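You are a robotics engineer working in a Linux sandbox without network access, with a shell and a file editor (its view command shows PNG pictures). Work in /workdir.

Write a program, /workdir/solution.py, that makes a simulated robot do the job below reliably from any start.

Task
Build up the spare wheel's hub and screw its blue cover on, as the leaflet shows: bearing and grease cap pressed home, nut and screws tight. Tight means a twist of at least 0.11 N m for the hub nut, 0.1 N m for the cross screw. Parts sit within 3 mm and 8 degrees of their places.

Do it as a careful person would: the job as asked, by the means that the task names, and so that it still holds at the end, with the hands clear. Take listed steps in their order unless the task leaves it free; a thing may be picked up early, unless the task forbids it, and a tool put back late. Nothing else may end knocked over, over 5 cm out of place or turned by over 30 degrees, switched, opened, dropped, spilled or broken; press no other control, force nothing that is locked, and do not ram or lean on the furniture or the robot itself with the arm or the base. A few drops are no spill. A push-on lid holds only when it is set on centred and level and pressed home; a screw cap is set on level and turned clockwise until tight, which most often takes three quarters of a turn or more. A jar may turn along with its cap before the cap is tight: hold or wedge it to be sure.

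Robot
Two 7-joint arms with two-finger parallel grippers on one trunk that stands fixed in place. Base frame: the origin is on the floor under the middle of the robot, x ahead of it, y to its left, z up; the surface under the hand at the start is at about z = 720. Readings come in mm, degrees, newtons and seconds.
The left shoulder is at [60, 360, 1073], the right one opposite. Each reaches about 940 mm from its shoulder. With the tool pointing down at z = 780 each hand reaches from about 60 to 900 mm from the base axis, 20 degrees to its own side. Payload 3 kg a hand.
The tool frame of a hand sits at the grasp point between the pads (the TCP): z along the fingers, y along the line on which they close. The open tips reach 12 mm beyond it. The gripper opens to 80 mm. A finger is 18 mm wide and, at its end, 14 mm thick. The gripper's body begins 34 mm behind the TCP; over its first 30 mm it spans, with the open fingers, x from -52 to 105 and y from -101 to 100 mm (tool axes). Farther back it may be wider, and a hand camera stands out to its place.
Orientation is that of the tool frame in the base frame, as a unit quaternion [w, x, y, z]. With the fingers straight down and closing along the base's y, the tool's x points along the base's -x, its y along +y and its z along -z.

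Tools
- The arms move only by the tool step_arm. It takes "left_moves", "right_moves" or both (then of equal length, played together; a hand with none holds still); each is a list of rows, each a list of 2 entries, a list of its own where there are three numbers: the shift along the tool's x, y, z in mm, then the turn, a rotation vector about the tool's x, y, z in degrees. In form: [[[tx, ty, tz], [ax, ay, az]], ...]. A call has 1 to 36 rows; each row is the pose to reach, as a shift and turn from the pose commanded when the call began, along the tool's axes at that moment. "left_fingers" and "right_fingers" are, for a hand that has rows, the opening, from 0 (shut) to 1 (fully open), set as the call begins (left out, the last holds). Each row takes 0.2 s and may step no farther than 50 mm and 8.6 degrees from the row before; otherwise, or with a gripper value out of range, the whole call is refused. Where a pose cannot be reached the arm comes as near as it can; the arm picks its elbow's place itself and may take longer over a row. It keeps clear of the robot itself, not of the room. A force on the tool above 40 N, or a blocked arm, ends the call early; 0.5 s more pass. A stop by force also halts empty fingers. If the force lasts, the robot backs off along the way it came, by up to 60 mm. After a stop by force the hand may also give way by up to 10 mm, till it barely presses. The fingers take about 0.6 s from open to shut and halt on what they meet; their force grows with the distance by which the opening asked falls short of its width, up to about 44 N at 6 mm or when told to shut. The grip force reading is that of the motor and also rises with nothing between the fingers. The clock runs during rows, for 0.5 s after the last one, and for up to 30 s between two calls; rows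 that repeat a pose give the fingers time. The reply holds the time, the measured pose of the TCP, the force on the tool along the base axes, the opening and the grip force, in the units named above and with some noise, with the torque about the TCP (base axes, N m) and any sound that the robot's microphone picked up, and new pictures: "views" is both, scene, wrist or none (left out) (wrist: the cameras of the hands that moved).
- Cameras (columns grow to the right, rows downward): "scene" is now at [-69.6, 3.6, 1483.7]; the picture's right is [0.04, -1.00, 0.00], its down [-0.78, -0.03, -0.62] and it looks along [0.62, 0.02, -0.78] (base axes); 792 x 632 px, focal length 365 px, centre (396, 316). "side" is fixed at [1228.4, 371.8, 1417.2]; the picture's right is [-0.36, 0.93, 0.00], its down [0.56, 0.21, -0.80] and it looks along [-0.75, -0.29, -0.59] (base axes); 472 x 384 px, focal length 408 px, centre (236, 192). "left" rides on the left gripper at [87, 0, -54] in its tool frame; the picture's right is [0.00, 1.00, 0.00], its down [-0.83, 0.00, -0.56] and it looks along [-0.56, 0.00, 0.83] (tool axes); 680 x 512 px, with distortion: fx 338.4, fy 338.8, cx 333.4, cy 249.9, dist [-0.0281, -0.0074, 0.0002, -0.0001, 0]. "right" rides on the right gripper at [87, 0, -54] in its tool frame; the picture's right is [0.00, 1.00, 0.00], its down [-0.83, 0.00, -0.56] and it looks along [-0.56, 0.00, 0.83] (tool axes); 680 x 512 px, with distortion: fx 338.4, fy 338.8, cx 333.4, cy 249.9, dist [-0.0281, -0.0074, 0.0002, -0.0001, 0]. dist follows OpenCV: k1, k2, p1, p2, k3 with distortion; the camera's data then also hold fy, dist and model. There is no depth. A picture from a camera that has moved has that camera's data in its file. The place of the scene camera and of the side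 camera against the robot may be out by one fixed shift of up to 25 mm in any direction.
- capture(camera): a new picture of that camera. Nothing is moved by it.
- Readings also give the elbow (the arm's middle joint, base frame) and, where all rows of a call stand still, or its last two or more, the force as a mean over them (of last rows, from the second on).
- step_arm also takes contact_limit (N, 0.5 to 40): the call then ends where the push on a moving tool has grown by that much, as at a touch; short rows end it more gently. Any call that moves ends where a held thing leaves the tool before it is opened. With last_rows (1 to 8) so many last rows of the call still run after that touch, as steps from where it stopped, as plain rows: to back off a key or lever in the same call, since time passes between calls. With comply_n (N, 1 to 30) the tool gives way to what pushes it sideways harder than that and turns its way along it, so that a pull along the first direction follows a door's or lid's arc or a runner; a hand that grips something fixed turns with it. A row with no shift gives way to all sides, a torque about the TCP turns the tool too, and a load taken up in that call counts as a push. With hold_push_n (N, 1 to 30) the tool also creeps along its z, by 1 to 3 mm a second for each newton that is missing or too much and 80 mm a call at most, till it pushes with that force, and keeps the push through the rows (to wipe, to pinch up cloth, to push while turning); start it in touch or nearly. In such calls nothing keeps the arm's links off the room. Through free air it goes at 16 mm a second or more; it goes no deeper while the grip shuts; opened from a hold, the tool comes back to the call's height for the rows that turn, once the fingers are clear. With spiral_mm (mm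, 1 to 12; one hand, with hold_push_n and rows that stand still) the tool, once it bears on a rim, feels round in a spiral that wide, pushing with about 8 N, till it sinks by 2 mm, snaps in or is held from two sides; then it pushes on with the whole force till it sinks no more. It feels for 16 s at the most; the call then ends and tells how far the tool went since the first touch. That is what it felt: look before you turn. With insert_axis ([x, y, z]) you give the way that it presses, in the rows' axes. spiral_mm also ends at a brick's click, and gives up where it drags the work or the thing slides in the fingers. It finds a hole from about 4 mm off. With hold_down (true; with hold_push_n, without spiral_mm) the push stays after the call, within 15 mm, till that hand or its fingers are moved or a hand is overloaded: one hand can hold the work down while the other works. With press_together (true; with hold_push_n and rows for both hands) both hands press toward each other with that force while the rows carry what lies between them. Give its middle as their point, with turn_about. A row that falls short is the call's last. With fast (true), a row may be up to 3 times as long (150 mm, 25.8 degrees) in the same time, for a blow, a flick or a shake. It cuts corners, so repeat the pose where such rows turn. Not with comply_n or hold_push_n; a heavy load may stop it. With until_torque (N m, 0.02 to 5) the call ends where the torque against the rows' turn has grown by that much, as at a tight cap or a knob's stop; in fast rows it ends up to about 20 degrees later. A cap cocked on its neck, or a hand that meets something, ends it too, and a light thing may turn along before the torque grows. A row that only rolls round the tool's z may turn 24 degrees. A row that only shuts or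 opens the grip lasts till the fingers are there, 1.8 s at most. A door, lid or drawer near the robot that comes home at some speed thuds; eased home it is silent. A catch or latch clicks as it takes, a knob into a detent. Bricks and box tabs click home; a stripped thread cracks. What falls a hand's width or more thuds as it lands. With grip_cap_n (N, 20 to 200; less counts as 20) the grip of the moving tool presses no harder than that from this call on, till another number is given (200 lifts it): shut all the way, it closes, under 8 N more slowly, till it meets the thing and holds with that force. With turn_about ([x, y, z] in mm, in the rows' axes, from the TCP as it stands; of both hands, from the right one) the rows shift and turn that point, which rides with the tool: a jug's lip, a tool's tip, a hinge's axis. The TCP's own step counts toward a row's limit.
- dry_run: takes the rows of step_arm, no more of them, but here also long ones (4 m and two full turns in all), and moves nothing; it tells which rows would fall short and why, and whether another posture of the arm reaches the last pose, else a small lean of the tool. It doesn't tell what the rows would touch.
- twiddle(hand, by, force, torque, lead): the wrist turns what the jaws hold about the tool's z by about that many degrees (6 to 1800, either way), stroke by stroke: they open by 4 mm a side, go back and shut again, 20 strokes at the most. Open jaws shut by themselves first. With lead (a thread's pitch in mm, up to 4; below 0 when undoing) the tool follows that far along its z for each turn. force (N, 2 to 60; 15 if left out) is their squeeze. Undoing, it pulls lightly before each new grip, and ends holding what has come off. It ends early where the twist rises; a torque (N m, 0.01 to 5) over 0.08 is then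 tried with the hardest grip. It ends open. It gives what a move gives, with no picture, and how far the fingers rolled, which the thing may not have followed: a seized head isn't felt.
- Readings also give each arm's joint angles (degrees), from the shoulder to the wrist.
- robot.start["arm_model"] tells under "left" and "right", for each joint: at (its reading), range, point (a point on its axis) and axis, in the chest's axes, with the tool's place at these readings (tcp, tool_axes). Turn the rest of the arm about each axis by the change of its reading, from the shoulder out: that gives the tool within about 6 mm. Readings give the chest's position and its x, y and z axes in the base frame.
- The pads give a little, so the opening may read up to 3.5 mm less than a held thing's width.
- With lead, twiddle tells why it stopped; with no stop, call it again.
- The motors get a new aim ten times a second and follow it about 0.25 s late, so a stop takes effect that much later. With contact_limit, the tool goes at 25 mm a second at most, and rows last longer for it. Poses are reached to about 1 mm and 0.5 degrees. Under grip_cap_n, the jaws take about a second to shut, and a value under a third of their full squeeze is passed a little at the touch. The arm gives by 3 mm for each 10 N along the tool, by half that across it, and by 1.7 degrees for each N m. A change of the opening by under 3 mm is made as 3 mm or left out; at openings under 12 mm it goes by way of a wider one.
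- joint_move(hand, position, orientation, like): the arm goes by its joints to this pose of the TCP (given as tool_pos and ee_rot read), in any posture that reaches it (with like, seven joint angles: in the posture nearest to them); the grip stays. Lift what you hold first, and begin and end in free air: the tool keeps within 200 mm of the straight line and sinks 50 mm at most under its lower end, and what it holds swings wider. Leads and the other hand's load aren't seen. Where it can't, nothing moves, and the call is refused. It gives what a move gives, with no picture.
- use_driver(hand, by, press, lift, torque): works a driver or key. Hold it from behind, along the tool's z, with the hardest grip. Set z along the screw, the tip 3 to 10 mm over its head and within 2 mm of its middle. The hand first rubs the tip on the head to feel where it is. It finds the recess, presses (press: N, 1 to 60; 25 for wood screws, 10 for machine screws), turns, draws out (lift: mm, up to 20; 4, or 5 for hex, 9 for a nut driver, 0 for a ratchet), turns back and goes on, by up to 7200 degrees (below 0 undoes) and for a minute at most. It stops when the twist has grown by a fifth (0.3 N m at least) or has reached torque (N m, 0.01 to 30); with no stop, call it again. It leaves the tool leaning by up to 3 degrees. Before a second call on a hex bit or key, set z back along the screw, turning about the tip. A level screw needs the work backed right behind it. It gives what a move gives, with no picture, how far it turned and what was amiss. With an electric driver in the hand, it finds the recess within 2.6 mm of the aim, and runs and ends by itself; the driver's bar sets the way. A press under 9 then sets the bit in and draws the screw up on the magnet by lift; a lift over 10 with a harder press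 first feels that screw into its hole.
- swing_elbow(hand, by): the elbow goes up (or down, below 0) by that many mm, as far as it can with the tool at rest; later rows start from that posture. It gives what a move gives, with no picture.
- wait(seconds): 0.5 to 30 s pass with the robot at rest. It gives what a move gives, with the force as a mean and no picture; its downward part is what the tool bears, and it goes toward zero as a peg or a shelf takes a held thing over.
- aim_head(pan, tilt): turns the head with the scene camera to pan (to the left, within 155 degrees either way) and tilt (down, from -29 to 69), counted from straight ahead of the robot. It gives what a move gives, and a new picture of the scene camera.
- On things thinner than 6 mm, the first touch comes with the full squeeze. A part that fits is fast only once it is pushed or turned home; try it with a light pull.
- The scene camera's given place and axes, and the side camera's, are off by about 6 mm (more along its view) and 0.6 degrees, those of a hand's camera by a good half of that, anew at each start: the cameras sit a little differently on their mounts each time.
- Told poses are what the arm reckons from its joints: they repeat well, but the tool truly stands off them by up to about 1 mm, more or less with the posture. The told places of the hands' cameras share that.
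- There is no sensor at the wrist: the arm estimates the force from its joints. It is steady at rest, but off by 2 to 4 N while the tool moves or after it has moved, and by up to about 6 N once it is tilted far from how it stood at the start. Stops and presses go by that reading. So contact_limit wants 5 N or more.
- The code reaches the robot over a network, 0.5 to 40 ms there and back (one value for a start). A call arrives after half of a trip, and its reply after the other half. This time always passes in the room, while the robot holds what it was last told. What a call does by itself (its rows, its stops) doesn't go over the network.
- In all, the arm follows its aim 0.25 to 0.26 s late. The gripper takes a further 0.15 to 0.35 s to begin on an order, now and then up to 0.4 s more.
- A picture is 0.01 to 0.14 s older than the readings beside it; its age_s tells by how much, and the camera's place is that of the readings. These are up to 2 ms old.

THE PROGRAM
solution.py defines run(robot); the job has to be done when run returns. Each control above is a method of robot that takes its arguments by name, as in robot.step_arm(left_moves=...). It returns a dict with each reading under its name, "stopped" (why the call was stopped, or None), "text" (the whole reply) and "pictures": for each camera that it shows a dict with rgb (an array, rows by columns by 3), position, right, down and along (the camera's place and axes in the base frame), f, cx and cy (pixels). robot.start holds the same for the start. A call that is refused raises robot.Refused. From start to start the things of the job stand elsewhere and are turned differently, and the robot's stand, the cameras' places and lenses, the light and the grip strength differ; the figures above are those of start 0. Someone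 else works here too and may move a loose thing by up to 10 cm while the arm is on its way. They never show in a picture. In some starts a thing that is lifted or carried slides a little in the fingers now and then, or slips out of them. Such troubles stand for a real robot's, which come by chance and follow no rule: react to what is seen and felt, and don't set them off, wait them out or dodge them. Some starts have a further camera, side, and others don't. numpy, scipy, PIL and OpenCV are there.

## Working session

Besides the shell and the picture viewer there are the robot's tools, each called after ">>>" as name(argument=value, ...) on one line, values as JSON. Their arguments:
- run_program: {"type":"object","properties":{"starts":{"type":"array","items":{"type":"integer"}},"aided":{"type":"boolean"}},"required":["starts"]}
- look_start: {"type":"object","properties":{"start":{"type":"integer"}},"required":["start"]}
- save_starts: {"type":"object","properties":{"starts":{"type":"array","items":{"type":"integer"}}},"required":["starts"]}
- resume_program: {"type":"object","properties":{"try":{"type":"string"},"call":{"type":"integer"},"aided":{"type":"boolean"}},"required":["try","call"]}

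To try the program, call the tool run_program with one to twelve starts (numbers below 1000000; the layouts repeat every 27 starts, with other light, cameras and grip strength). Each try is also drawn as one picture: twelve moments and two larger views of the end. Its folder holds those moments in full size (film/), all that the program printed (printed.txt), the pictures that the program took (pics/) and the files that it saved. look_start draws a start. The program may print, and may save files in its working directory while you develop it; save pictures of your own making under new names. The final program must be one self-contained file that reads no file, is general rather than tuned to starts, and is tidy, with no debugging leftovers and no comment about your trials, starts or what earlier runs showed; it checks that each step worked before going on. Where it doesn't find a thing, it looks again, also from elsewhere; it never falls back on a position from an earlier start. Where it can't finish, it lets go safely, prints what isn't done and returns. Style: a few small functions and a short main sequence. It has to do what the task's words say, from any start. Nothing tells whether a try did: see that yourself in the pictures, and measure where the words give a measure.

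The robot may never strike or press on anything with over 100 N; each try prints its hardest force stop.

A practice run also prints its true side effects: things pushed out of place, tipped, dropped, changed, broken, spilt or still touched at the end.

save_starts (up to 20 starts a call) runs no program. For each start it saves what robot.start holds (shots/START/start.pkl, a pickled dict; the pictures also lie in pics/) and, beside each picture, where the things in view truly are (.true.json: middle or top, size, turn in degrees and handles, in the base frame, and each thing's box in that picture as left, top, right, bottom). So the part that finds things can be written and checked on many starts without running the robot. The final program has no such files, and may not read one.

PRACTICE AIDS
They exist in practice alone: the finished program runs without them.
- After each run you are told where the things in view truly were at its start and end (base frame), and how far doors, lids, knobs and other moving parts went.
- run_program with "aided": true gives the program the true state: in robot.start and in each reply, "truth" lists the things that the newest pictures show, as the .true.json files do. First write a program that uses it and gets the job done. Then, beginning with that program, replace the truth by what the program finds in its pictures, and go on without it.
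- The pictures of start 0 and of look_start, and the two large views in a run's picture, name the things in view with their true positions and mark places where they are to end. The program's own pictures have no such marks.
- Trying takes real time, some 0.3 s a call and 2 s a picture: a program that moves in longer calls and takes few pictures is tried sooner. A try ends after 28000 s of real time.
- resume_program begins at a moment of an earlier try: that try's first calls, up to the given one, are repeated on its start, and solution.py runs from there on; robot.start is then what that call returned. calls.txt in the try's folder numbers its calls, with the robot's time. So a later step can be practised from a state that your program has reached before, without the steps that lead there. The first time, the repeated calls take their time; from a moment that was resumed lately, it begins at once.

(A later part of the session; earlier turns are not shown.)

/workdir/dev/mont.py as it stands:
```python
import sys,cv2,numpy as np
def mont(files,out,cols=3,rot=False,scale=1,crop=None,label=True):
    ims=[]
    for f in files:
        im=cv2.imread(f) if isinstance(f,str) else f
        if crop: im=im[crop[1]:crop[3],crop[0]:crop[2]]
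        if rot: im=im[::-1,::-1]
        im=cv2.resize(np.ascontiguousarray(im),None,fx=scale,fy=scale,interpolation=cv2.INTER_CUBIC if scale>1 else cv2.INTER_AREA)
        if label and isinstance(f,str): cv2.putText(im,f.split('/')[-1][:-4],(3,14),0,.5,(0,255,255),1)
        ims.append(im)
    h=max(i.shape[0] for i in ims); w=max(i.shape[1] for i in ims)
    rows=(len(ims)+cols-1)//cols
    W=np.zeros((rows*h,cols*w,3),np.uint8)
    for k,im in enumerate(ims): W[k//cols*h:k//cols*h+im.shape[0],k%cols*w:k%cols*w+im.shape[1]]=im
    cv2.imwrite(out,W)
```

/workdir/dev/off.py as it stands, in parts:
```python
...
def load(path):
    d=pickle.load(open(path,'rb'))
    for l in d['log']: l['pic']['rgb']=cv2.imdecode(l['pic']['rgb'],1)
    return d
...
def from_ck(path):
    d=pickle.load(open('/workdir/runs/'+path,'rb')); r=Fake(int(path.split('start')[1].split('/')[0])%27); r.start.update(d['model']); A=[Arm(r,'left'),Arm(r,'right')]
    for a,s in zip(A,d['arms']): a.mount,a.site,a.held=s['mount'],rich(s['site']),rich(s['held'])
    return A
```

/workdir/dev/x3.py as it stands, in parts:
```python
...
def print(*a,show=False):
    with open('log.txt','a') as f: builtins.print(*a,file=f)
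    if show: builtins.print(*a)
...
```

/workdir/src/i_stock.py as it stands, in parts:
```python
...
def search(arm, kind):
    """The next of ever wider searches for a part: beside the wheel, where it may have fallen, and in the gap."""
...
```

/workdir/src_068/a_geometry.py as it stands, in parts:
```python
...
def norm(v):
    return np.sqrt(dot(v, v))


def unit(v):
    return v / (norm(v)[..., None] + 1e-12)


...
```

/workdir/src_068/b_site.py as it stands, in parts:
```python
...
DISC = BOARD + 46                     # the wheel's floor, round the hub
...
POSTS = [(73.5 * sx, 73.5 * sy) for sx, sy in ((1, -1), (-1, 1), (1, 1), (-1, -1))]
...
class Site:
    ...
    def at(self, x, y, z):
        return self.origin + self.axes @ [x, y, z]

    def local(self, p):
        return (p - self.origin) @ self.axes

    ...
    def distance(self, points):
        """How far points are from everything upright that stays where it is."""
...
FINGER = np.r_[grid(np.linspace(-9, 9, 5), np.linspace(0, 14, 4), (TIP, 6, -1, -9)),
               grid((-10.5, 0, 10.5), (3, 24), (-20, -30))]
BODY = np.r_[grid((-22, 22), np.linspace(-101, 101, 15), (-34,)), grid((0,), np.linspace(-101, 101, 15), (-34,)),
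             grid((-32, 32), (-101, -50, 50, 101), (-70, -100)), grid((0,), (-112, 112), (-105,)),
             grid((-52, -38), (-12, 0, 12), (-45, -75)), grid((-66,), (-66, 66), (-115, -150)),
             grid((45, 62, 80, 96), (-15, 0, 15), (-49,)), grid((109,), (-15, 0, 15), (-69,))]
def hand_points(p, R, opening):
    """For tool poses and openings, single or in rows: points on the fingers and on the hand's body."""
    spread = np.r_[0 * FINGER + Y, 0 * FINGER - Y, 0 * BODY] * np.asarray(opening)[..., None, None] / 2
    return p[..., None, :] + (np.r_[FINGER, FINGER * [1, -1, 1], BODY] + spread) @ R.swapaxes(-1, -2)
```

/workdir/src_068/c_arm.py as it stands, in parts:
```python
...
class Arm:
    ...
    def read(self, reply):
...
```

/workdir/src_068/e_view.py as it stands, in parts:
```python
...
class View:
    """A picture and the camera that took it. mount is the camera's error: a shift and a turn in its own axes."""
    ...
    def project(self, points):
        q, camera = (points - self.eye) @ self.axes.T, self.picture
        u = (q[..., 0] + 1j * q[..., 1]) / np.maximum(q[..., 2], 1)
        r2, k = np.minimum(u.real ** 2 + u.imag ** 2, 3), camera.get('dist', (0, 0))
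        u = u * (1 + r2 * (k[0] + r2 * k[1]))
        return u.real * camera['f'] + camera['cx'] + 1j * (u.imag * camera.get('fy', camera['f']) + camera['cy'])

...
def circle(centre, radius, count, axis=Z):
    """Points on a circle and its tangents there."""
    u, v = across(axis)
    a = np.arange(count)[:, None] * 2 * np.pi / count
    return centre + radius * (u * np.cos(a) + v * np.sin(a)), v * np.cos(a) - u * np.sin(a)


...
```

```bash
cd /workdir; awk '$1>=372 && $1<=400' runs/069_start40/calls.log | cut -c1-170; echo; grep -n "take\|met something" runs/069_start32/log.txt | head -14 | cut -c1-150
```

```text
372 525.3 l [611.5, 139.0, 866.6] F [1.0, -0.6, -0.4] Mz 0.0 op 26.3 q7 -113.6 take>g>take>release>hold 
373 527.7 l [577.9, 326.4, 1100.6] F [2.4, 0.1, -0.8] Mz 0.0 op 26.3 q7 -66.1 g>take>go>travel><genexpr>>by_joints 
374 529.2 l [509.9, 156.9, 843.4] F [1.5, 1.3, 1.3] Mz 0.07 op 26.3 q7 -31.8 g>take>go>travel><genexpr>>by_joints 
376 531.7 l [508.6, 161.6, 806.1] F [1.1, -1.2, 1.5] Mz 0.03 op 26.3 q7 -30.9 g>take>feel>move>move 
377 532.4 l [508.4, 161.6, 806.0] F [1.0, -1.2, 1.6] Mz 0.03 op 26.3 q7 -30.9 g>take>settle>move>move 
378 533.6 l [508.3, 160.8, 805.4] F [0.8, -2.5, 2.2] Mz -0.05 op 26.3 q7 -30.7 g>take>feel>move>move stopped in row 3 (left hand): the force on the tool changed 
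379 535.1 l [506.7, 159.8, 805.5] F [-4.3, -4.4, 3.5] Mz 0.01 op 33.3 q7 -31.1 recover>release>hold 
380 536.2 l [507.6, 162.5, 844.7] F [1.1, 1.0, 0.5] Mz 0.11 op 34.0 q7 -32.6 recover>move>move 
381 538.3 l [507.6, 162.3, 844.8] F [1.0, 0.9, 0.6] Mz 0.11 op 79.5 q7 -32.5 search_fallen>search_wheel>wheel_views>release>hold 
382 541.1 l [515.9, 47.4, 945.6] F [1.8, 1.1, -0.7] Mz -0.05 op 79.5 q7 53.4 search_wheel>wheel_views>look_at>travel><genexpr>>by_joints 
384 543.4 l [519.4, 87.6, 945.9] F [0.8, 0.3, 0.5] Mz 0.0 op 79.5 q7 -13.4 search_wheel>wheel_views>look_at>travel><genexpr>>by_joints 
386 545.8 l [560.3, 84.6, 945.6] F [-0.5, 0.9, 0.6] Mz 0.03 op 79.5 q7 -82.4 search_wheel>wheel_views>look_at>travel><genexpr>>by_joints 
388 551.8 l [560.5, 84.8, 945.7] F [-0.3, 0.1, 0.5] Mz 0.12 op 27.8 q7 -82.3 take>g>take>release>hold 
389 557.0 l [577.8, 325.7, 1010.2] F [1.6, 0.8, -0.7] Mz -0.01 op 27.8 q7 74.5 g>take>go>travel><genexpr>>by_joints 
390 559.3 l [506.9, 159.4, 845.6] F [0.6, -0.1, 0.7] Mz 0.1 op 27.8 q7 106.3 g>take>go>travel><genexpr>>by_joints 
392 561.9 l [506.6, 162.3, 805.6] F [0.5, 0.8, -0.5] Mz 0.13 op 27.8 q7 103.2 g>take>feel>move>move 
393 563.1 l [506.9, 162.6, 802.4] F [1.2, -0.5, 0.5] Mz 0.17 op 27.8 q7 103.0 g>take>feel>move>move stopped in row 3 (left hand): the force on the tool changed 
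394 564.4 l [507.2, 162.7, 803.5] F [2.2, 0.4, 1.2] Mz 0.17 op 35.5 q7 102.9 recover>release>hold 
395 565.6 l [506.5, 163.2, 842.6] F [0.1, 0.4, 0.3] Mz -0.02 op 35.5 q7 106.2 recover>move>move 
396 567.1 l [506.7, 163.3, 842.5] F [-0.2, 0.4, 0.3] Mz -0.01 op 79.9 q7 106.1 search>survey>survey>release>hold 
397 570.4 l [577.8, 325.6, 1010.1] F [1.8, -0.1, -1.4] Mz 0.06 op 79.9 q7 74.3 survey>survey>look_at>travel><genexpr>>by_joints 
398 574.1 l [550.1, 357.1, 816.9] F [0.2, -0.7, 1.4] Mz 0.02 op 79.9 q7 -20.1 survey>survey>look_at>travel><genexpr>>by_joints 
400 576.4 l [578.0, 325.6, 1010.0] F [1.2, 0.8, -0.7] Mz 0.11 op 79.9 q7 4.0 survey>survey>look_at>travel><genexpr>>by_joints 

6:  take 49 cap[-6, 456, 751]|0 sq 1 pitch 29 w 50.6
12:  take 74 cap[48, 24, 806]|88 sq 1 pitch 13 w 50.6
16:  take 102 cap[68, 275, 751]|0 sq 1 pitch 0 w 50.6
20:  take 134 bush[171, 324, 737]|0 sq 1 pitch 0 w 16.0
26:  take 157 bush[154, 369, 737]|0 sq 1 pitch 0 w 16.0
31:  take 181 bush[165, 264, 737]|0 sq 1 pitch 0 w 16.0
36:  take 207 bush[171, 452, 737]|0 sq 1 pitch 19 w 16.0
40:  take 232 bush[6, 96, 784]|0 sq 1 pitch 0 w 16.0
43:a finger met something beside the rubber bush: trying again
45:  take 247 bush[6, 96, 784]|0 sq 1 pitch 0 w 16.0
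47:a finger met something beside the rubber bush: trying again
50:  take 280 screwdriver[-99, 312, 744]|87 sq 1 pitch 0 w 33.5
53:STOP call 305 stopped (left hand): the held thing left the tool; the commanded pose is now the left [599.2, 436.5, 936.9] [0.3, -0.3, 0.8] [-5.8, 9
56:  take 312 screwdriver[135, 358, 744]|86 sq 1 pitch 19 w 33.5
```

```bash
cd /workdir; grep -E "take>feel" runs/069_start32/calls.log | grep stopped | cut -c1-150; grep -E "take>feel" runs/069_start40/calls.log | grep stopped | cut -c1-150; sed -n 376,379p runs/069_start40/calls.txt | cut -c1-600; sed -n 1,140p dev/x3.py | cut -c1-260
```

```text
238 350.8 l [544.3, 260.5, 795.9] F [1.6, -2.0, 1.5] Mz 0.2 op 26.3 q7 89.6 g>take>feel>move>move stopped in row 4 (left hand): the force on the tool 
255 375.5 l [544.5, 260.5, 795.9] F [1.0, -0.5, 0.9] Mz 0.17 op 26.4 q7 -88.0 g>take>feel>move>move stopped in row 4 (left hand): the force on the too
540 927.0 l [522.5, 258.7, 800.9] F [0.4, 0.1, 2.7] Mz 0.22 op 26.1 q7 -67.5 g>take>feel>move>move stopped in row 4 (left hand): the force on the tool
558 954.8 l [522.1, 257.7, 801.3] F [0.5, -0.2, 1.6] Mz 0.09 op 25.6 q7 92.5 g>take>feel>move>move stopped in row 3 (left hand): the force on the tool
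574 980.0 l [522.4, 257.4, 801.0] F [-0.1, -0.9, 1.6] Mz 0.04 op 26.4 q7 97.2 g>take>feel>move>move stopped in row 4 (left hand): the force on the too
378 533.6 l [508.3, 160.8, 805.4] F [0.8, -2.5, 2.2] Mz -0.05 op 26.3 q7 -30.7 g>take>feel>move>move stopped in row 3 (left hand): the force on the to
393 563.1 l [506.9, 162.6, 802.4] F [1.2, -0.5, 0.5] Mz 0.17 op 27.8 q7 103.0 g>take>feel>move>move stopped in row 3 (left hand): the force on the too
432 630.3 l [508.4, 161.3, 805.4] F [0.9, -1.3, 1.6] Mz 0.01 op 25.2 q7 -30.8 g>take>feel>move>move stopped in row 3 (left hand): the force on the too
501 750.0 l [506.7, 162.9, 802.1] F [0.8, -1.0, 0.8] Mz 0.17 op 24.8 q7 103.0 g>take>feel>move>move stopped in row 3 (left hand): the force on the too
749 1184.5 l [439.2, -355.4, 775.8] F [1.6, 0.5, 1.3] Mz -0.16 op 26.3 q7 93.8 g>take>feel>move>move stopped in row 9 (left hand): the force on the to
775 1237.6 l [435.6, -351.3, 776.1] F [0.8, 1.1, 0.7] Mz -0.17 op 25.5 q7 -85.7 g>take>feel>move>move stopped in row 8 (left hand): the force on the t
376 531.7 s step_arm
377 532.4 s step_arm
378 533.6 s step_arm
379 535.1 s step_arm

import pickle; cv2.setNumThreads(1)
try:
    import threadpoolctl; threadpoolctl.threadpool_limits(1)
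except ImportError: pass
np.set_printoptions(suppress=True,precision=2,linewidth=200)
STD=('time_s','tool_pos','ee_rot','_force','mean force','_moment','_opening','joint angles','_elbow','chest','head pan','joints allow','stops so far')
def extra(r): return ' ; '.join(l[:90] for l in r['text'].split('\n') if not any(k in l.split(':')[0] for k in STD))
def st(A,tag): print(tag,'t',A.reply['time_s'],A.p.round(1),'F',A.force,'M',A.moment,'op',A.opening,'|',extra(A.reply))
def things(r):
    t=r['truth']; return t if isinstance(t,list) else t['things']
def tell(A,names):
    r=A.robot.capture(camera=A.side)
    T=[t for t in things(r) if t['name'] in names]
    print('   truth',[(t['name'],t['centre'],t['tilt'],t['yaw']) for t in T]); return T
def must(ok):
    if not ok: raise GiveUp('move failed')
def setup(robot,k=7,c=(437.4,214.5)):
    if 'arm_model' not in robot.start:
        d=pickle.load(open('/workdir/shots/%d/start.pkl'%k,'rb')); robot.start['arm_model']=d['arm_model']
    L=Arm(robot,'left'); R=Arm(robot,'right'); S=L.site=R.site=Site(np.r_[c[:2],DISC]); return L,R,S
KINDS={'ball bearing':BEARING,'spacer':SPACER,'dust seal':SEAL,'axle washer':WASHER,'hub nut':NUT,'grease cap':CAP,'rubber bush':BUSH,'cross screw':SCREW,'cross screwdriver':DRIVER,'blue cover':COVER}
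def chatty(robot):
    jm=robot.joint_move
    def wrapped(**k):
        try:
            r=jm(**k); d=np.array(r[k['hand']+'_joint angles'])-k['like']
            if np.abs(d).max()>8: print('  POSTURE',np.round(k['like']),d.round(),str(r['stopped'])[:20])
            return r
        except robot.Refused as e: print('REFUSED',str(e)[:200],np.round(k['position']),np.round(k['like'])); raise
    robot.joint_move=wrapped

LOG=[]; TAG=['']
def record():
    def look(self):
        r=self.robot.capture(camera=self.side); pic=r['pictures'][self.side]
        LOG.append(dict(tag=TAG[0],side=self.side,pic={**pic,'rgb':cv2.imencode('.png',pic['rgb'])[1]},opening=self.opening,p=self.p,R=self.R,q=self.q,mount=self.mount,truth=things(r) if 'truth' in r else None,n=len(LOG)))
        return View(pic,self.mount,self.opening)
    Arm.look=look
def dump(**k): pickle.dump(dict(log=LOG,**k),open('data.pkl','wb'))

import builtins
OUT=[]
def print(*a,show=False):
    with open('log.txt','a') as f: builtins.print(*a,file=f)
    if show: builtins.print(*a)
NCALL=[0]; LIMIT=[2500]
def counted(robot):
    for name in ('step_arm','capture','joint_move','use_driver','wait','aim_head','twiddle','dry_run','swing_elbow'):
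        def wrap(fn):
            def g(**k):
                r=fn(**k); NCALL[0]+=1; s=str(r.get('stopped'))
                if NCALL[0]>LIMIT[0]: raise GiveUp('too many calls')
                side=k.get('hand') or k.get('camera') or ('left' if 'left_moves' in k else 'right')
                if side in ('left','right') and 'time_s' in r:
                    import traceback
                    with open('calls.log','a') as f: builtins.print(NCALL[0],r['time_s'],side[0],r[side+'_tool_pos'],'F',r[side+'_force'],'Mz',r[side+'_moment'][2],'op',r[side+'_opening'],'q7',r[side+'_joint angles'][6],'>'.join(x.name for x in traceback.extra
                if s!='None' and not ('as much as was' in s or 'it sank' in s) :
                    side=k.get('hand') or ('left' if 'left_moves' in k else 'right')
                    import traceback; print('STOP call',NCALL[0],s[:80],side,r[side+'_tool_pos'],r[side+'_force'],r[side+'_joint angles'],'>'.join(f.name for f in traceback.extract_stack()[-8:-1]))
                return r
            return g
        setattr(robot,name,wrap(getattr(robot,name)))
def plain(o):
    if isinstance(o,Kind): return ('KIND',o.name)
    if isinstance(o,(Part,Grasp,Site)): return ('OBJ',type(o).__name__,{k:plain(v) for k,v in o.__dict__.items() if k not in ("views","check","wheel_before")})
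    if isinstance(o,list): return [plain(v) for v in o]
    if isinstance(o,set): return ('SET',[plain(v) for v in o])
    if isinstance(o,dict): return ('DICT',[(plain(k),plain(v)) for k,v in o.items()])
    return o
def rich(o):
    if isinstance(o,list): return [rich(v) for v in o]
    if isinstance(o,tuple) and o and isinstance(o[0],str):
        if o[0]=='KIND': return [k for k in globals().values() if isinstance(k,Kind) and k.name==o[1]][0]
        if o[0]=='SET': return {rich(v) for v in o[1]}
        if o[0]=='DICT': return {rich(k):rich(v) for k,v in o[1]}
        x=Site(np.zeros(3)) if o[1]=='Site' else object.__new__(globals()[o[1]]); x.__dict__.update({k:rich(v) for k,v in o[2].items()})
        if o[1]=='Part': x.doubts=getattr(x,'doubts',0)
        return x
    return o
def checkpoint(name,L,R,**more):
    L.site.failures=[]
    L.hold()
    pickle.dump(dict(call=NCALL[0],model={k:L.robot.start[k] for k in ('arm_model','chest position','chest axes')},arms=[dict(mount=A.mount,site=plain(A.site),held=plain(A.held),lost=plain(A.lost)) for A in (L,R)],**more),open('ck_%s.pkl'%name,'wb')); print('C
def restore(robot,path):
    d=pickle.load(open('/workdir/runs/'+path,'rb')); robot.start.update(d['model']); NCALL[0]=d.get('call',0); A=[Arm(robot,'left'),Arm(robot,'right')]
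    for a,s in zip(A,d['arms']): a.mount,a.site,a.held=s['mount'],rich(s['site']),rich(s['held']); a.lost=rich(s.get('lost')); a.site.dropped=bool(a.site.dropped); a.site.cover=a.site.at(15,-365,COVER_REST) if "cover" not in dict(s["site"][2]) else a.site.cove
    A[0].other,A[1].other=A[1],A[0]
    return *A,d
def nearest_truth(part,T):
    T=[t for t in T if KINDS.get(t['name']) is part.kind]
    return min(T,key=lambda t:norm(part.centre-t['centre'])) if T else None
def seen(A,kind,tag='placed'):
    TAG[0]=tag; A.look(); T=LOG[-1]['truth']; TAG[0]='other'
    return T and [(A.site.local(np.array(t['centre'])).round(1).tolist(),t['tilt'],t['yaw']) for t in T if KINDS.get(t['name']) is kind and t['centre'][2]>775]
def trace():
    global still_there,survey,look_for
    la,sv,lf=still_there,survey,look_for
    def err(p):
        T=[t for l in LOG[-3:] for t in l['truth'] or []]; t=T and nearest_truth(p,T)
        return '%s(%d,%d|%d|%.2f)'%(p.kind.name.split()[-1],*SITE[0].local(p.centre)[:2],p.tilt,p.score)+(' err %s/%d'%((p.centre-t['centre']).round(1),t['tilt']) if t else '')
    def still_there(arm,part):
        SITE[0]=arm.site; TAG[0]='again'; f=la(arm,part); TAG[0]='other'
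        print('  again t',arm.reply['time_s'],f,err(part)); return f
    def look_for(arm,wanted,place,*a):
        SITE[0]=arm.site; TAG[0]='for'; f=lf(arm,wanted,place,*a); TAG[0]='other'; print('  look_for',[k.name.split()[-1] for k in wanted for i in range(wanted[k])],arm.site.local(place).round(),[err(p) for p in f]); return f
    def survey(arm,*a):
        TAG[0]='parts'; n=len(LOG); sv(arm,*a); TAG[0]='other'; print('  survey',len(LOG)-n,'t',arm.reply['time_s'],' '.join('%s(%d,%d|%d|%.2f)'%(p.kind.name.split()[-1],*arm.site.local(p.centre)[:2],p.tilt,p.score) for p in arm.site.parts))
SITE=[None]
def watch(A):
    TAG[0]='rake'; A.look(); T=LOG[-1]['truth'] or []; TAG[0]='other'; S=A.site
    print('   tip',S.local(A.p+A.R@tip_of(A)).round(1),'F',A.force,str(A.stopped)[:40],' '.join('%s(%d,%d,%d|%d,%d)'%(t['name'].split()[-1][:4],*(S.local(np.array(t['centre']))-[0,0,700]).round(),t['tilt'],t['yaw']) for t in T if t['name'] in KINDS and norm(np

def pose_of(A):
    TAG[0]='driver'; A.look(); T=LOG[-1]['truth'] or []; TAG[0]='other'
    for t in T:
        if 'driver' in t['name']: print('   driver mid in tool',((np.array(t['centre'])-A.p)@A.R).round(1),'model',(A.held.offset-13.3*A.held.axis).round(1),'op',A.opening,t['tilt'],t['yaw'])

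def after(name,note):
    fn=globals()[name]
    def g(*a,**k):
        r=fn(*a,**k); note(r,*a); return r
    g.__name__=name; globals()[name]=g
def before(name,note):
    fn=globals()[name]
    def g(*a,**k):
        note(*a); return fn(*a,**k)
    g.__name__=name; globals()[name]=g
def brief(S,p): return '%s%s|%d'%(p.kind.name.split()[-1],S.local(p.centre).round().astype(int).tolist(),p.tilt)
before('take',lambda A,g:print('  take',NCALL[0],brief(A.site,g.part),'sq %d pitch %d w %.1f'%(g.square,angle_about(g.R[:,1],g.R[:,2],-Z),g.width)))
after('upright_spot',lambda r,A,g: g is A.held and print('  set down',g.part.kind.name,bool(r)))
after('freeing_stroke',lambda r,A,p:print('RAKE',brief(A.site,p),r and [A.site.local(t).round().astype(int).tolist()[:2] for t,_ in (r[0],r[-1])]))
after('stroke',lambda r,A,s:watch(A))
after('find_cover',lambda r,A:print('  cover',A.site.local(r[0]).round(1)))
after('see_tip',lambda r,A,v,reach:print('  tip',r,tip_of(A).round(1)))
before('draw_out',lambda A,idle:st(A,'driven'))
after('draw_out',lambda r,A,idle:print('  ',seen(A,SCREW)))
def _fallen(f,site,views,kind):
    T=[t for l in LOG[-3:] for t in l['truth'] or [] if KINDS.get(t['name']) is kind and t['centre'][2]>775]
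    print('  fallen',f and (brief(site,f),round(float(f.score),2)),'truth',sorted({(*site.local(np.array(t['centre'])).round().astype(int).tolist(),t['tilt']) for t in T if min(norm(site.local(np.array(t['centre']))[:2]-POSTS))>4}))
```

```bash
cd /workdir; export OMP_NUM_THREADS=1 OPENBLAS_NUM_THREADS=1; cat > dev/q45.py <<'E'
exec(open('/workdir/dev/off.py').read())
import re
for k in map(int,sys.argv[2:]):
    run=f'{sys.argv[1]}_start{k}'; d=load(f'runs/{run}/data.pkl'); log=d['log']
    L,R=from_ck(run+'/ck_1.pkl'); S=L.site
    ag=[l for l in log if l['tag']=='again']
    for line in open(f'runs/{run}/calls.log'):
        if 'take>feel' in line and 'stopped' in line:
            p=np.array(eval(re.search(r'\[.*?\]',line).group()))
            if norm(S.local(p)[:2])>217: continue
            l=min(ag,key=lambda l:norm(l['p']-p-40*unit(Z-l['R'][:,2])))
            q7=float(re.search(r'q7 (\S+)',line).group(1))
            l=min(ag,key=lambda l:norm((l['p']-p)[:2])+abs(l['q'][6]-q7))
            Rm=l['R']; op=float(re.search(r'op (\S+)',line).group(1))
            hand=hand_points(p,Rm,op); dd=S.distance(hand); i=dd.argmin()
            posts=[((S.at(*q,DISC+43)-p)@Rm).round(0) for q in POSTS if norm(S.at(*q,DISC+43)-p)<125]
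            print(k,line.split()[0],S.local(p).round(1),'op',op,'x',Rm[:,0].round(2).tolist(),'near',dd[i].round(1),((hand[i]-p)@Rm).round(0),S.local(hand[i]).round(0),'posts',*posts)
E
python dev/q45.py 069 32 34 37 38 39 40 42 43 46 49 52 53
```

```text
32 238 [  6.5  95.1 795.8] op 26.3 x [-0.17, -0.98, -0.0] near 6.9 [ 22. 101. -34.] [-97.  91. 830.] posts [ 35.  75. -25.] [ 10. -70. -25.]
32 255 [  6.7  95.1 795.8] op 26.4 x [0.17, 0.99, -0.0] near 7.0 [ 22. 101. -34.] [110. 100. 830.] posts [-35. -75. -25.] [-10.  69. -25.]
32 540 [-15.3  93.3 800.8] op 26.1 x [-0.17, 0.98, 0.0] near 12.1 [  22. -101.  -34.] [-119.   98.  835.] posts [ -9. -61. -20.] [-35.  84. -20.]
32 558 [-15.7  92.3 801.2] op 25.6 x [-0.17, -0.99, -0.0] near 6.6 [-10.  37. -20.] [-50. 109. 821.] posts [ 28.  54. -20.] [  3. -91. -20.]
32 574 [-15.4  92.  800.9] op 26.4 x [-0.17, -0.99, -0.0] near 6.5 [-10.  37. -20.] [-50. 109. 821.] posts [ 28.  54. -20.] [  3. -91. -20.]
40 378 [-29.8  95.2 805.4] op 26.3 x [-0.33, 0.91, 0.26] near 7.1 [ 9. 27. 12.] [ -8. 116. 796.] posts [ -1. -49. -16.] [-50.  89. -30.]
40 393 [-31.2  97.  802.4] op 27.8 x [0.17, -0.97, -0.17] near 3.6 [-9. 28. 12.] [-61. 103. 792.] posts [ 12.  46. -21.] [ 37. -99. -26.]
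40 432 [-29.7  95.7 805.4] op 25.2 x [-0.33, 0.91, 0.26] near 6.8 [ 9. 27. 12.] [ -9. 116. 796.] posts [ -1. -49. -17.] [-50.  89. -30.]
40 501 [-31.4  97.3 802.1] op 24.8 x [0.17, -0.97, -0.17] near 3.8 [-9. 26. 12.] [-59. 103. 792.] posts [ 13.  46. -21.] [ 38. -99. -26.]
42 558 [ 14.6 103.2 843.5] op 20.5 x [0.22, 0.67, 0.71] near 16.7 [ -9. -24.  12.] [ -8. 113. 829.] posts [-55. -74. -24.] [-23.  65.   9.]
42 572 [ 14.4 101.7 844.6] op 21.1 x [0.22, 0.67, 0.71] near 18.4 [ -9. -25.  12.] [ -8. 112. 830.] posts [-55. -75. -22.] [-23.  65.  11.]
42 917 [ 14.5 100.2 845.9] op 20.7 x [0.22, 0.67, 0.71] near 20.4 [ -9. -24.  12.] [ -8. 110. 831.] posts [-55. -75. -20.] [-22.  64.  13.]
42 935 [ 14.9 101.2 844.7] op 20.7 x [0.22, 0.67, 0.71] near 18.9 [ -9. -24.  12.] [ -8. 111. 830.] posts [-55. -75. -22.] [-22.  64.  11.]
53 677 [-48.8  81.9 845. ] op 23.4 x [-0.5, 0.87, 0.0] near 23.5 [  9. -26.  12.] [-76.  77. 833.] posts [  5. -26.  24.] [-68. 102.  24.]
53 695 [-47.2  76.7 844.1] op 23.8 x [0.5, -0.85, -0.17] near 26.2 [-9. 26. 12.] [-75.  73. 834.] posts [-6. 24. 24.] [  66. -103.   12.]
53 901 [-47.3  77.1 843.8] op 23.9 x [-0.46, 0.78, 0.43] near 26.5 [  9. -26.  12.] [-76.  76. 837.] posts [ -1. -25.  25.] [-67. 103.  -6.]
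```

```bash
cd /workdir; export OMP_NUM_THREADS=1 OPENBLAS_NUM_THREADS=1; cat > dev/q46.py <<'E'
exec(open('/workdir/dev/off.py').read())
d=load('runs/069_start40/data.pkl'); log=d['log']
ag=[l for l in log if l['tag']=='again' and 24<l['opening']<28]
ims=[]
for l in (ag[0],[l for l in log if l['opening']>79 and l['side']=='left'][9]):
    v=View(l['pic'],l['mount'],l['opening']); im=None
    prof=np.array([(14,12),(14,6),(14,-1),(14,-9),(21,-12),(28,-16),(40,-20),(49,-25),(61,-31)],float)
    for x,col in ((-9,(0,255,0)),(9,(0,0,255))):
        for s in (1,-1):
            P=np.c_[np.full(len(prof),x),s*(prof[:,0]+l['opening']/2),prof[:,1]]
            P=l['p']+P@l['R'].T
            if im is None: im=cv2.resize(v.picture['rgb'][:,:,::-1],None,fx=2,fy=2,interpolation=cv2.INTER_CUBIC)
            for p in v.project(P): cv2.circle(im,(int(p.real*2),int(p.imag*2)),3,col,-1)
    ims.append(im[620:])
cv2.imwrite('dev/o.png',np.vstack(ims))
E
python dev/q46.py; sed -n 1,60p src/e_view.py
```

```text
# ---------------------------------------------------------------- pictures

def sample(image, px):
    """Values of an image at pixels, which are complex numbers: column + i row."""
    flat = np.ascontiguousarray(px, np.complex64).reshape(-1)
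    padded = np.resize(flat, (len(flat) // 1024 + 1, 1024))
    values = cv2.remap(image, padded.view(np.float32).reshape(-1, 1024, 2), None, cv2.INTER_LINEAR)
    return values.reshape(-1, *image.shape[2:])[:len(flat)].reshape(px.shape + image.shape[2:])


def ramp(value, low, high):
    return np.clip((value - low) / (high - low), 0, 1)


def blurred(image, sigma):
    return cv2.GaussianBlur(image, (0, 0), sigma)


def backdrop(image, masks, size):
    """The mean of an image round each pixel, taken within the mask that the pixel belongs to."""
    def mean(values, box=(int(size) * 2 + 1,) * 2):
        return cv2.blur(cv2.blur(cv2.blur(values, box), box), box)
    return sum(mask * mean(image * mask) / (mean(mask) + 1e-4) for mask in masks)


class View:
    """A picture and the camera that took it. mount is the camera's error: a shift and a turn in its own axes."""

    def __init__(self, picture, mount=np.zeros(6), opening=None):
        self.picture, self.maps, self.board, self.change = picture, {}, None, None
        self.log = blurred(np.log(picture['rgb'].astype(np.float32) + 12), .7)
        self.told = Rot.from_matrix(np.array([picture['right'], picture['down'], picture['along']])).as_matrix()
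        self.free = np.ones(self.log.shape[:2], np.uint8)
        self.remount(mount)
        for side in (1, -1) if opening is not None else ():
            finger = (np.r_[FINGER, FINGER[-12:] - 18 * Z] + opening / 2 * Y) * [1, side, 1]
            for points in (finger, grid((0, 33), (0, side * 101), (-34,))):
                self.hide(picture['position'] + (points - CAMERA) @ np.c_[Y, np.cross(SIGHT, Y), SIGHT] @ self.told)

    def remount(self, mount):
        self.eye = self.picture['position'] + mount[:3] @ self.told
        self.axes = Rot.from_rotvec(mount[3:], degrees=True).as_matrix() @ self.told

    def project(self, points):
        q, camera = (points - self.eye) @ self.axes.T, self.picture
        u = (q[..., 0] + 1j * q[..., 1]) / np.maximum(q[..., 2], 1)
        r2, k = np.minimum(u.real ** 2 + u.imag ** 2, 3), camera.get('dist', (0, 0))
        u = u * (1 + r2 * (k[0] + r2 * k[1]))
        return u.real * camera['f'] + camera['cx'] + 1j * (u.imag * camera.get('fy', camera['f']) + camera['cy'])

    def hide(self, points, margin=7):
        px = self.project(points)
        if len(px):
            hull = cv2.convexHull(np.c_[px.real, px.imag].clip(-3000, 3000).astype(np.int32))
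            cv2.fillConvexPoly(self.free, hull, 0)
            cv2.polylines(self.free, [hull], True, 0, 2 * margin)

    def without(self, parts, screens=()):
```

View /workdir/dev/o.png

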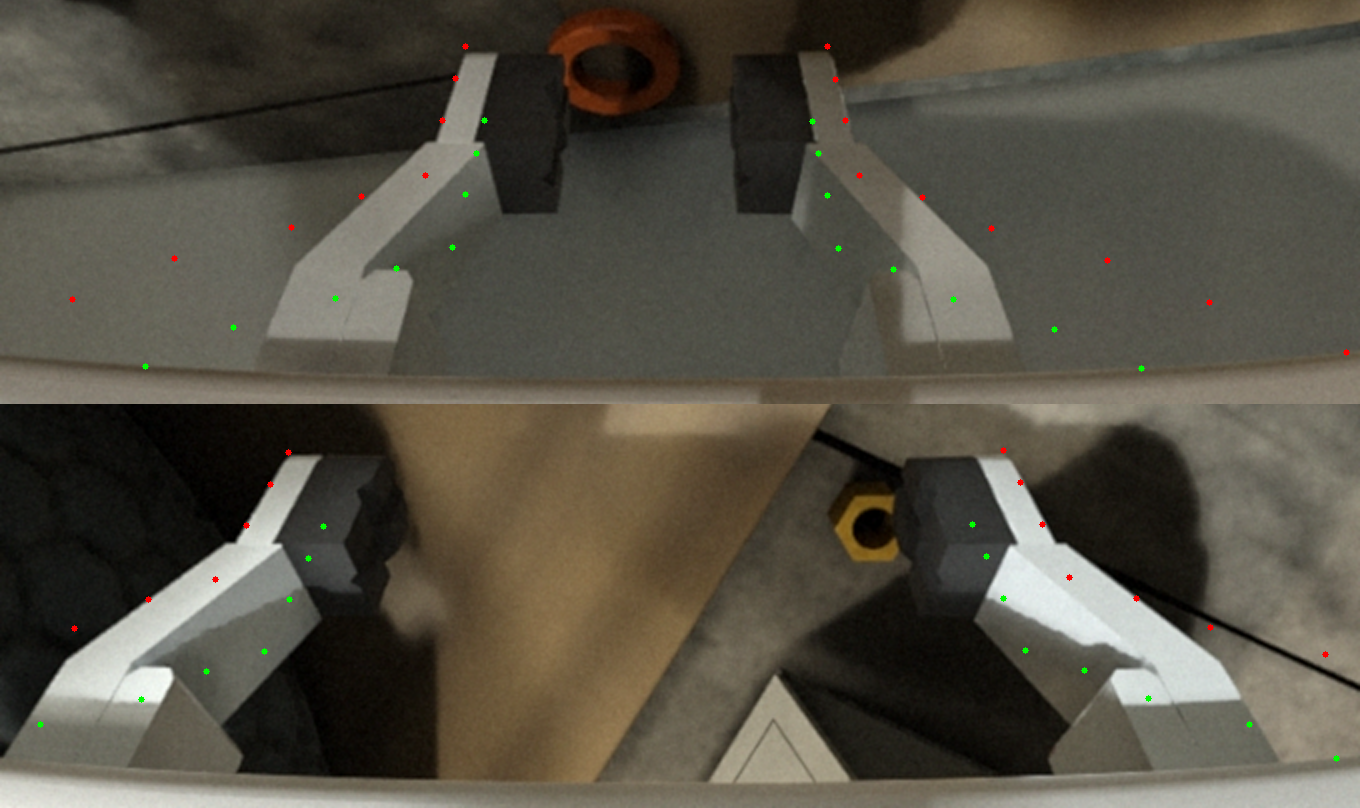

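```bash
cd /workdir; export OMP_NUM_THREADS=1 OPENBLAS_NUM_THREADS=1; cat > dev/q47.py <<'E'
exec(open('/workdir/dev/off.py').read())
import re
for run in sys.argv[1:]:
    run=run.split('/')[-1]
    try: d=pickle.load(open(f'runs/{run}/data.pkl','rb')); log=d['log']; L,R=from_ck(run+'/ck_1.pkl'); S=L.site
    except Exception as e: continue
    ag=[l for l in log if l['tag']=='again']
    for line in open(f'runs/{run}/calls.log'):
        if ('take>feel' in line and 'stopped' in line) or 'take>grip' in line:
            p=np.array(eval(re.search(r'\[.*?\]',line).group()))
            if norm(S.local(p)[:2])>140 or p[2]>812: continue
            q7=float(re.search(r'q7 (\S+)',line).group(1))
            l=min(ag,key=lambda l:norm((l['p']-p)[:2])+abs(l['q'][6]-q7))
            Rm=l['R']; op=l['opening']
            body=p+BODY@Rm.T; r=norm(S.local(body)[:,:2]); m=r>124
            tips=S.local(hand_points(p,Rm,op))[np.r_[FINGER[:,2]==12,FINGER[:,2]==12,np.zeros(len(BODY),bool)]]
            i=np.argmin(np.where(m,body[:,2],9999))
            print(run[1:3],run[9:],line.split()[0],'STOP' if 'feel' in line else 'grip',S.local(p).round(1),'x',Rm[:,0].round(2).tolist(),'body z %.0f r %.0f'%(body[i,2],r[i]),'rmax low %.0f'%r[body[:,2]<body[i,2]+2].max(),'tips z %.1f r %.0f..%.0f'%(tips[:,2].min(),norm(tips[:,:2]).min(),norm(tips[:,:2]).max()))
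E
python dev/q47.py runs/069_* runs/066_* runs/063_* runs/062_* 2>&1 | tail -50
```

```text
69 32 86 grip [ 47.8  24.1 806.8] x [-0.63, -0.74, -0.23] body z 840 r 128 rmax low 128 tips z 792.9 r 45..89
69 32 238 STOP [  6.5  95.1 795.8] x [-0.17, -0.98, -0.0] body z 830 r 133 rmax low 161 tips z 783.8 r 86..110
69 32 255 STOP [  6.7  95.1 795.8] x [0.17, 0.99, -0.0] body z 830 r 149 rmax low 161 tips z 783.8 r 86..110
69 32 540 STOP [-15.3  93.3 800.8] x [-0.17, 0.98, 0.0] body z 835 r 125 rmax low 155 tips z 788.8 r 86..107
69 32 558 STOP [-15.7  92.3 801.2] x [-0.17, -0.99, -0.0] body z 835 r 130 rmax low 172 tips z 789.2 r 79..113
69 32 574 STOP [-15.4  92.  800.9] x [-0.17, -0.99, -0.0] body z 835 r 130 rmax low 172 tips z 788.9 r 79..113
69 34 237 grip [ 19.   39.4 796.1] x [0.34, 0.94, 0.0] body z 830 r 124 rmax low 124 tips z 784.0 r 36..61
69 34 489 grip [ 73.6  46.4 796.3] x [-0.34, -0.94, -0.01] body z 830 r 161 rmax low 179 tips z 784.2 r 66..112
69 37 83 grip [ 10.6  57.7 812. ] x [-0.5, 0.86, 0.09] body z 843 r 141 rmax low 145 tips z 799.0 r 37..99
69 38 539 grip [ 22.4  73.2 796. ] x [0.07, 1.0, -0.01] body z 829 r 153 rmax low 153 tips z 783.8 r 66..94
69 38 579 grip [ 44.3  72.5 796.7] x [0.98, -0.18, 0.09] body z 829 r 137 rmax low 182 tips z 783.9 r 59..111
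69 38 825 grip [-72.9  50.3 796.2] x [-0.34, 0.94, 0.0] body z 830 r 160 rmax low 179 tips z 784.2 r 68..113
69 39 75 grip [ 41.7  45.7 809. ] x [-0.99, -0.1, -0.02] body z 845 r 129 rmax low 157 tips z 795.7 r 37..102
69 39 281 grip [-42.1  78.2 796.4] x [-0.87, 0.49, -0.0] body z 830 r 177 rmax low 177 tips z 784.4 r 69..112
69 39 494 grip [-16.5  77.7 796.1] x [-0.2, 0.98, -0.06] body z 828 r 145 rmax low 145 tips z 783.5 r 71..92
69 40 81 grip [-45.9   5.1 811.1] x [-0.88, 0.48, -0.0] body z 845 r 135 rmax low 135 tips z 799.0 r 36..81
69 40 339 grip [-17.4  53.  796.4] x [-0.77, 0.64, 0.0] body z 830 r 133 rmax low 148 tips z 784.3 r 38..80
69 40 378 STOP [-29.8  95.2 805.4] x [-0.33, 0.91, 0.26] body z 833 r 127 rmax low 127 tips z 791.4 r 94..116
69 40 393 STOP [-31.2  97.  802.4] x [0.17, -0.97, -0.17] body z 832 r 124 rmax low 136 tips z 789.0 r 94..119
69 40 432 STOP [-29.7  95.7 805.4] x [-0.33, 0.91, 0.26] body z 833 r 127 rmax low 127 tips z 791.4 r 95..116
69 40 501 STOP [-31.4  97.3 802.1] x [0.17, -0.97, -0.17] body z 832 r 125 rmax low 137 tips z 788.7 r 94..119
69 42 92 grip [  8.2  46.6 811.7] x [0.34, 0.94, -0.0] body z 845 r 129 rmax low 129 tips z 799.6 r 44..77
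69 42 314 grip [ 28.2  46.2 795.4] x [-0.94, -0.34, -0.0] body z 829 r 136 rmax low 149 tips z 783.3 r 34..80
69 42 365 grip [-23.7  29.1 796.4] x [-0.64, 0.77, -0.0] body z 845 r 134 rmax low 135 tips z 784.4 r 31..54
69 46 348 grip [-56.7 -14.1 809.5] x [0.95, -0.2, -0.26] body z 836 r 129 rmax low 129 tips z 795.5 r 47..95
69 49 287 grip [-22.9  31.4 798.1] x [-0.56, 0.83, -0.02] body z 845 r 137 rmax low 137 tips z 785.2 r 32..55
69 49 341 grip [-35.7  74.3 797.2] x [-0.77, 0.63, -0.0] body z 831 r 167 rmax low 167 tips z 785.2 r 66..104
69 52 87 grip [-33.6  73.7 809.9] x [-0.72, 0.69, 0.02] body z 841 r 142 rmax low 163 tips z 796.5 r 66..112
69 52 253 grip [ 21.8  84.  796.2] x [-0.77, -0.64, -0.0] body z 830 r 132 rmax low 177 tips z 784.1 r 66..111
69 52 299 grip [ -4.9  77.8 795.2] x [-0.15, 0.98, -0.1] body z 827 r 149 rmax low 149 tips z 782.3 r 68..92
69 53 297 grip [-26.2  61.6 797.8] x [0.86, -0.5, -0.09] body z 830 r 130 rmax low 150 tips z 785.0 r 47..93
69 53 345 grip [  1.7  49.3 796.1] x [0.34, 0.94, 0.0] body z 830 r 135 rmax low 135 tips z 784.1 r 38..70
Traceback (most recent call last):
  File "/workdir/dev/q47.py", line 8, in <module>
    for line in open(f'runs/{run}/calls.log'):
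                ~~~~^^^^^^^^^^^^^^^^^^^^^^^^^
FileNotFoundError: [Errno 2] No such file or directory: 'runs/066_start32/calls.log'
```

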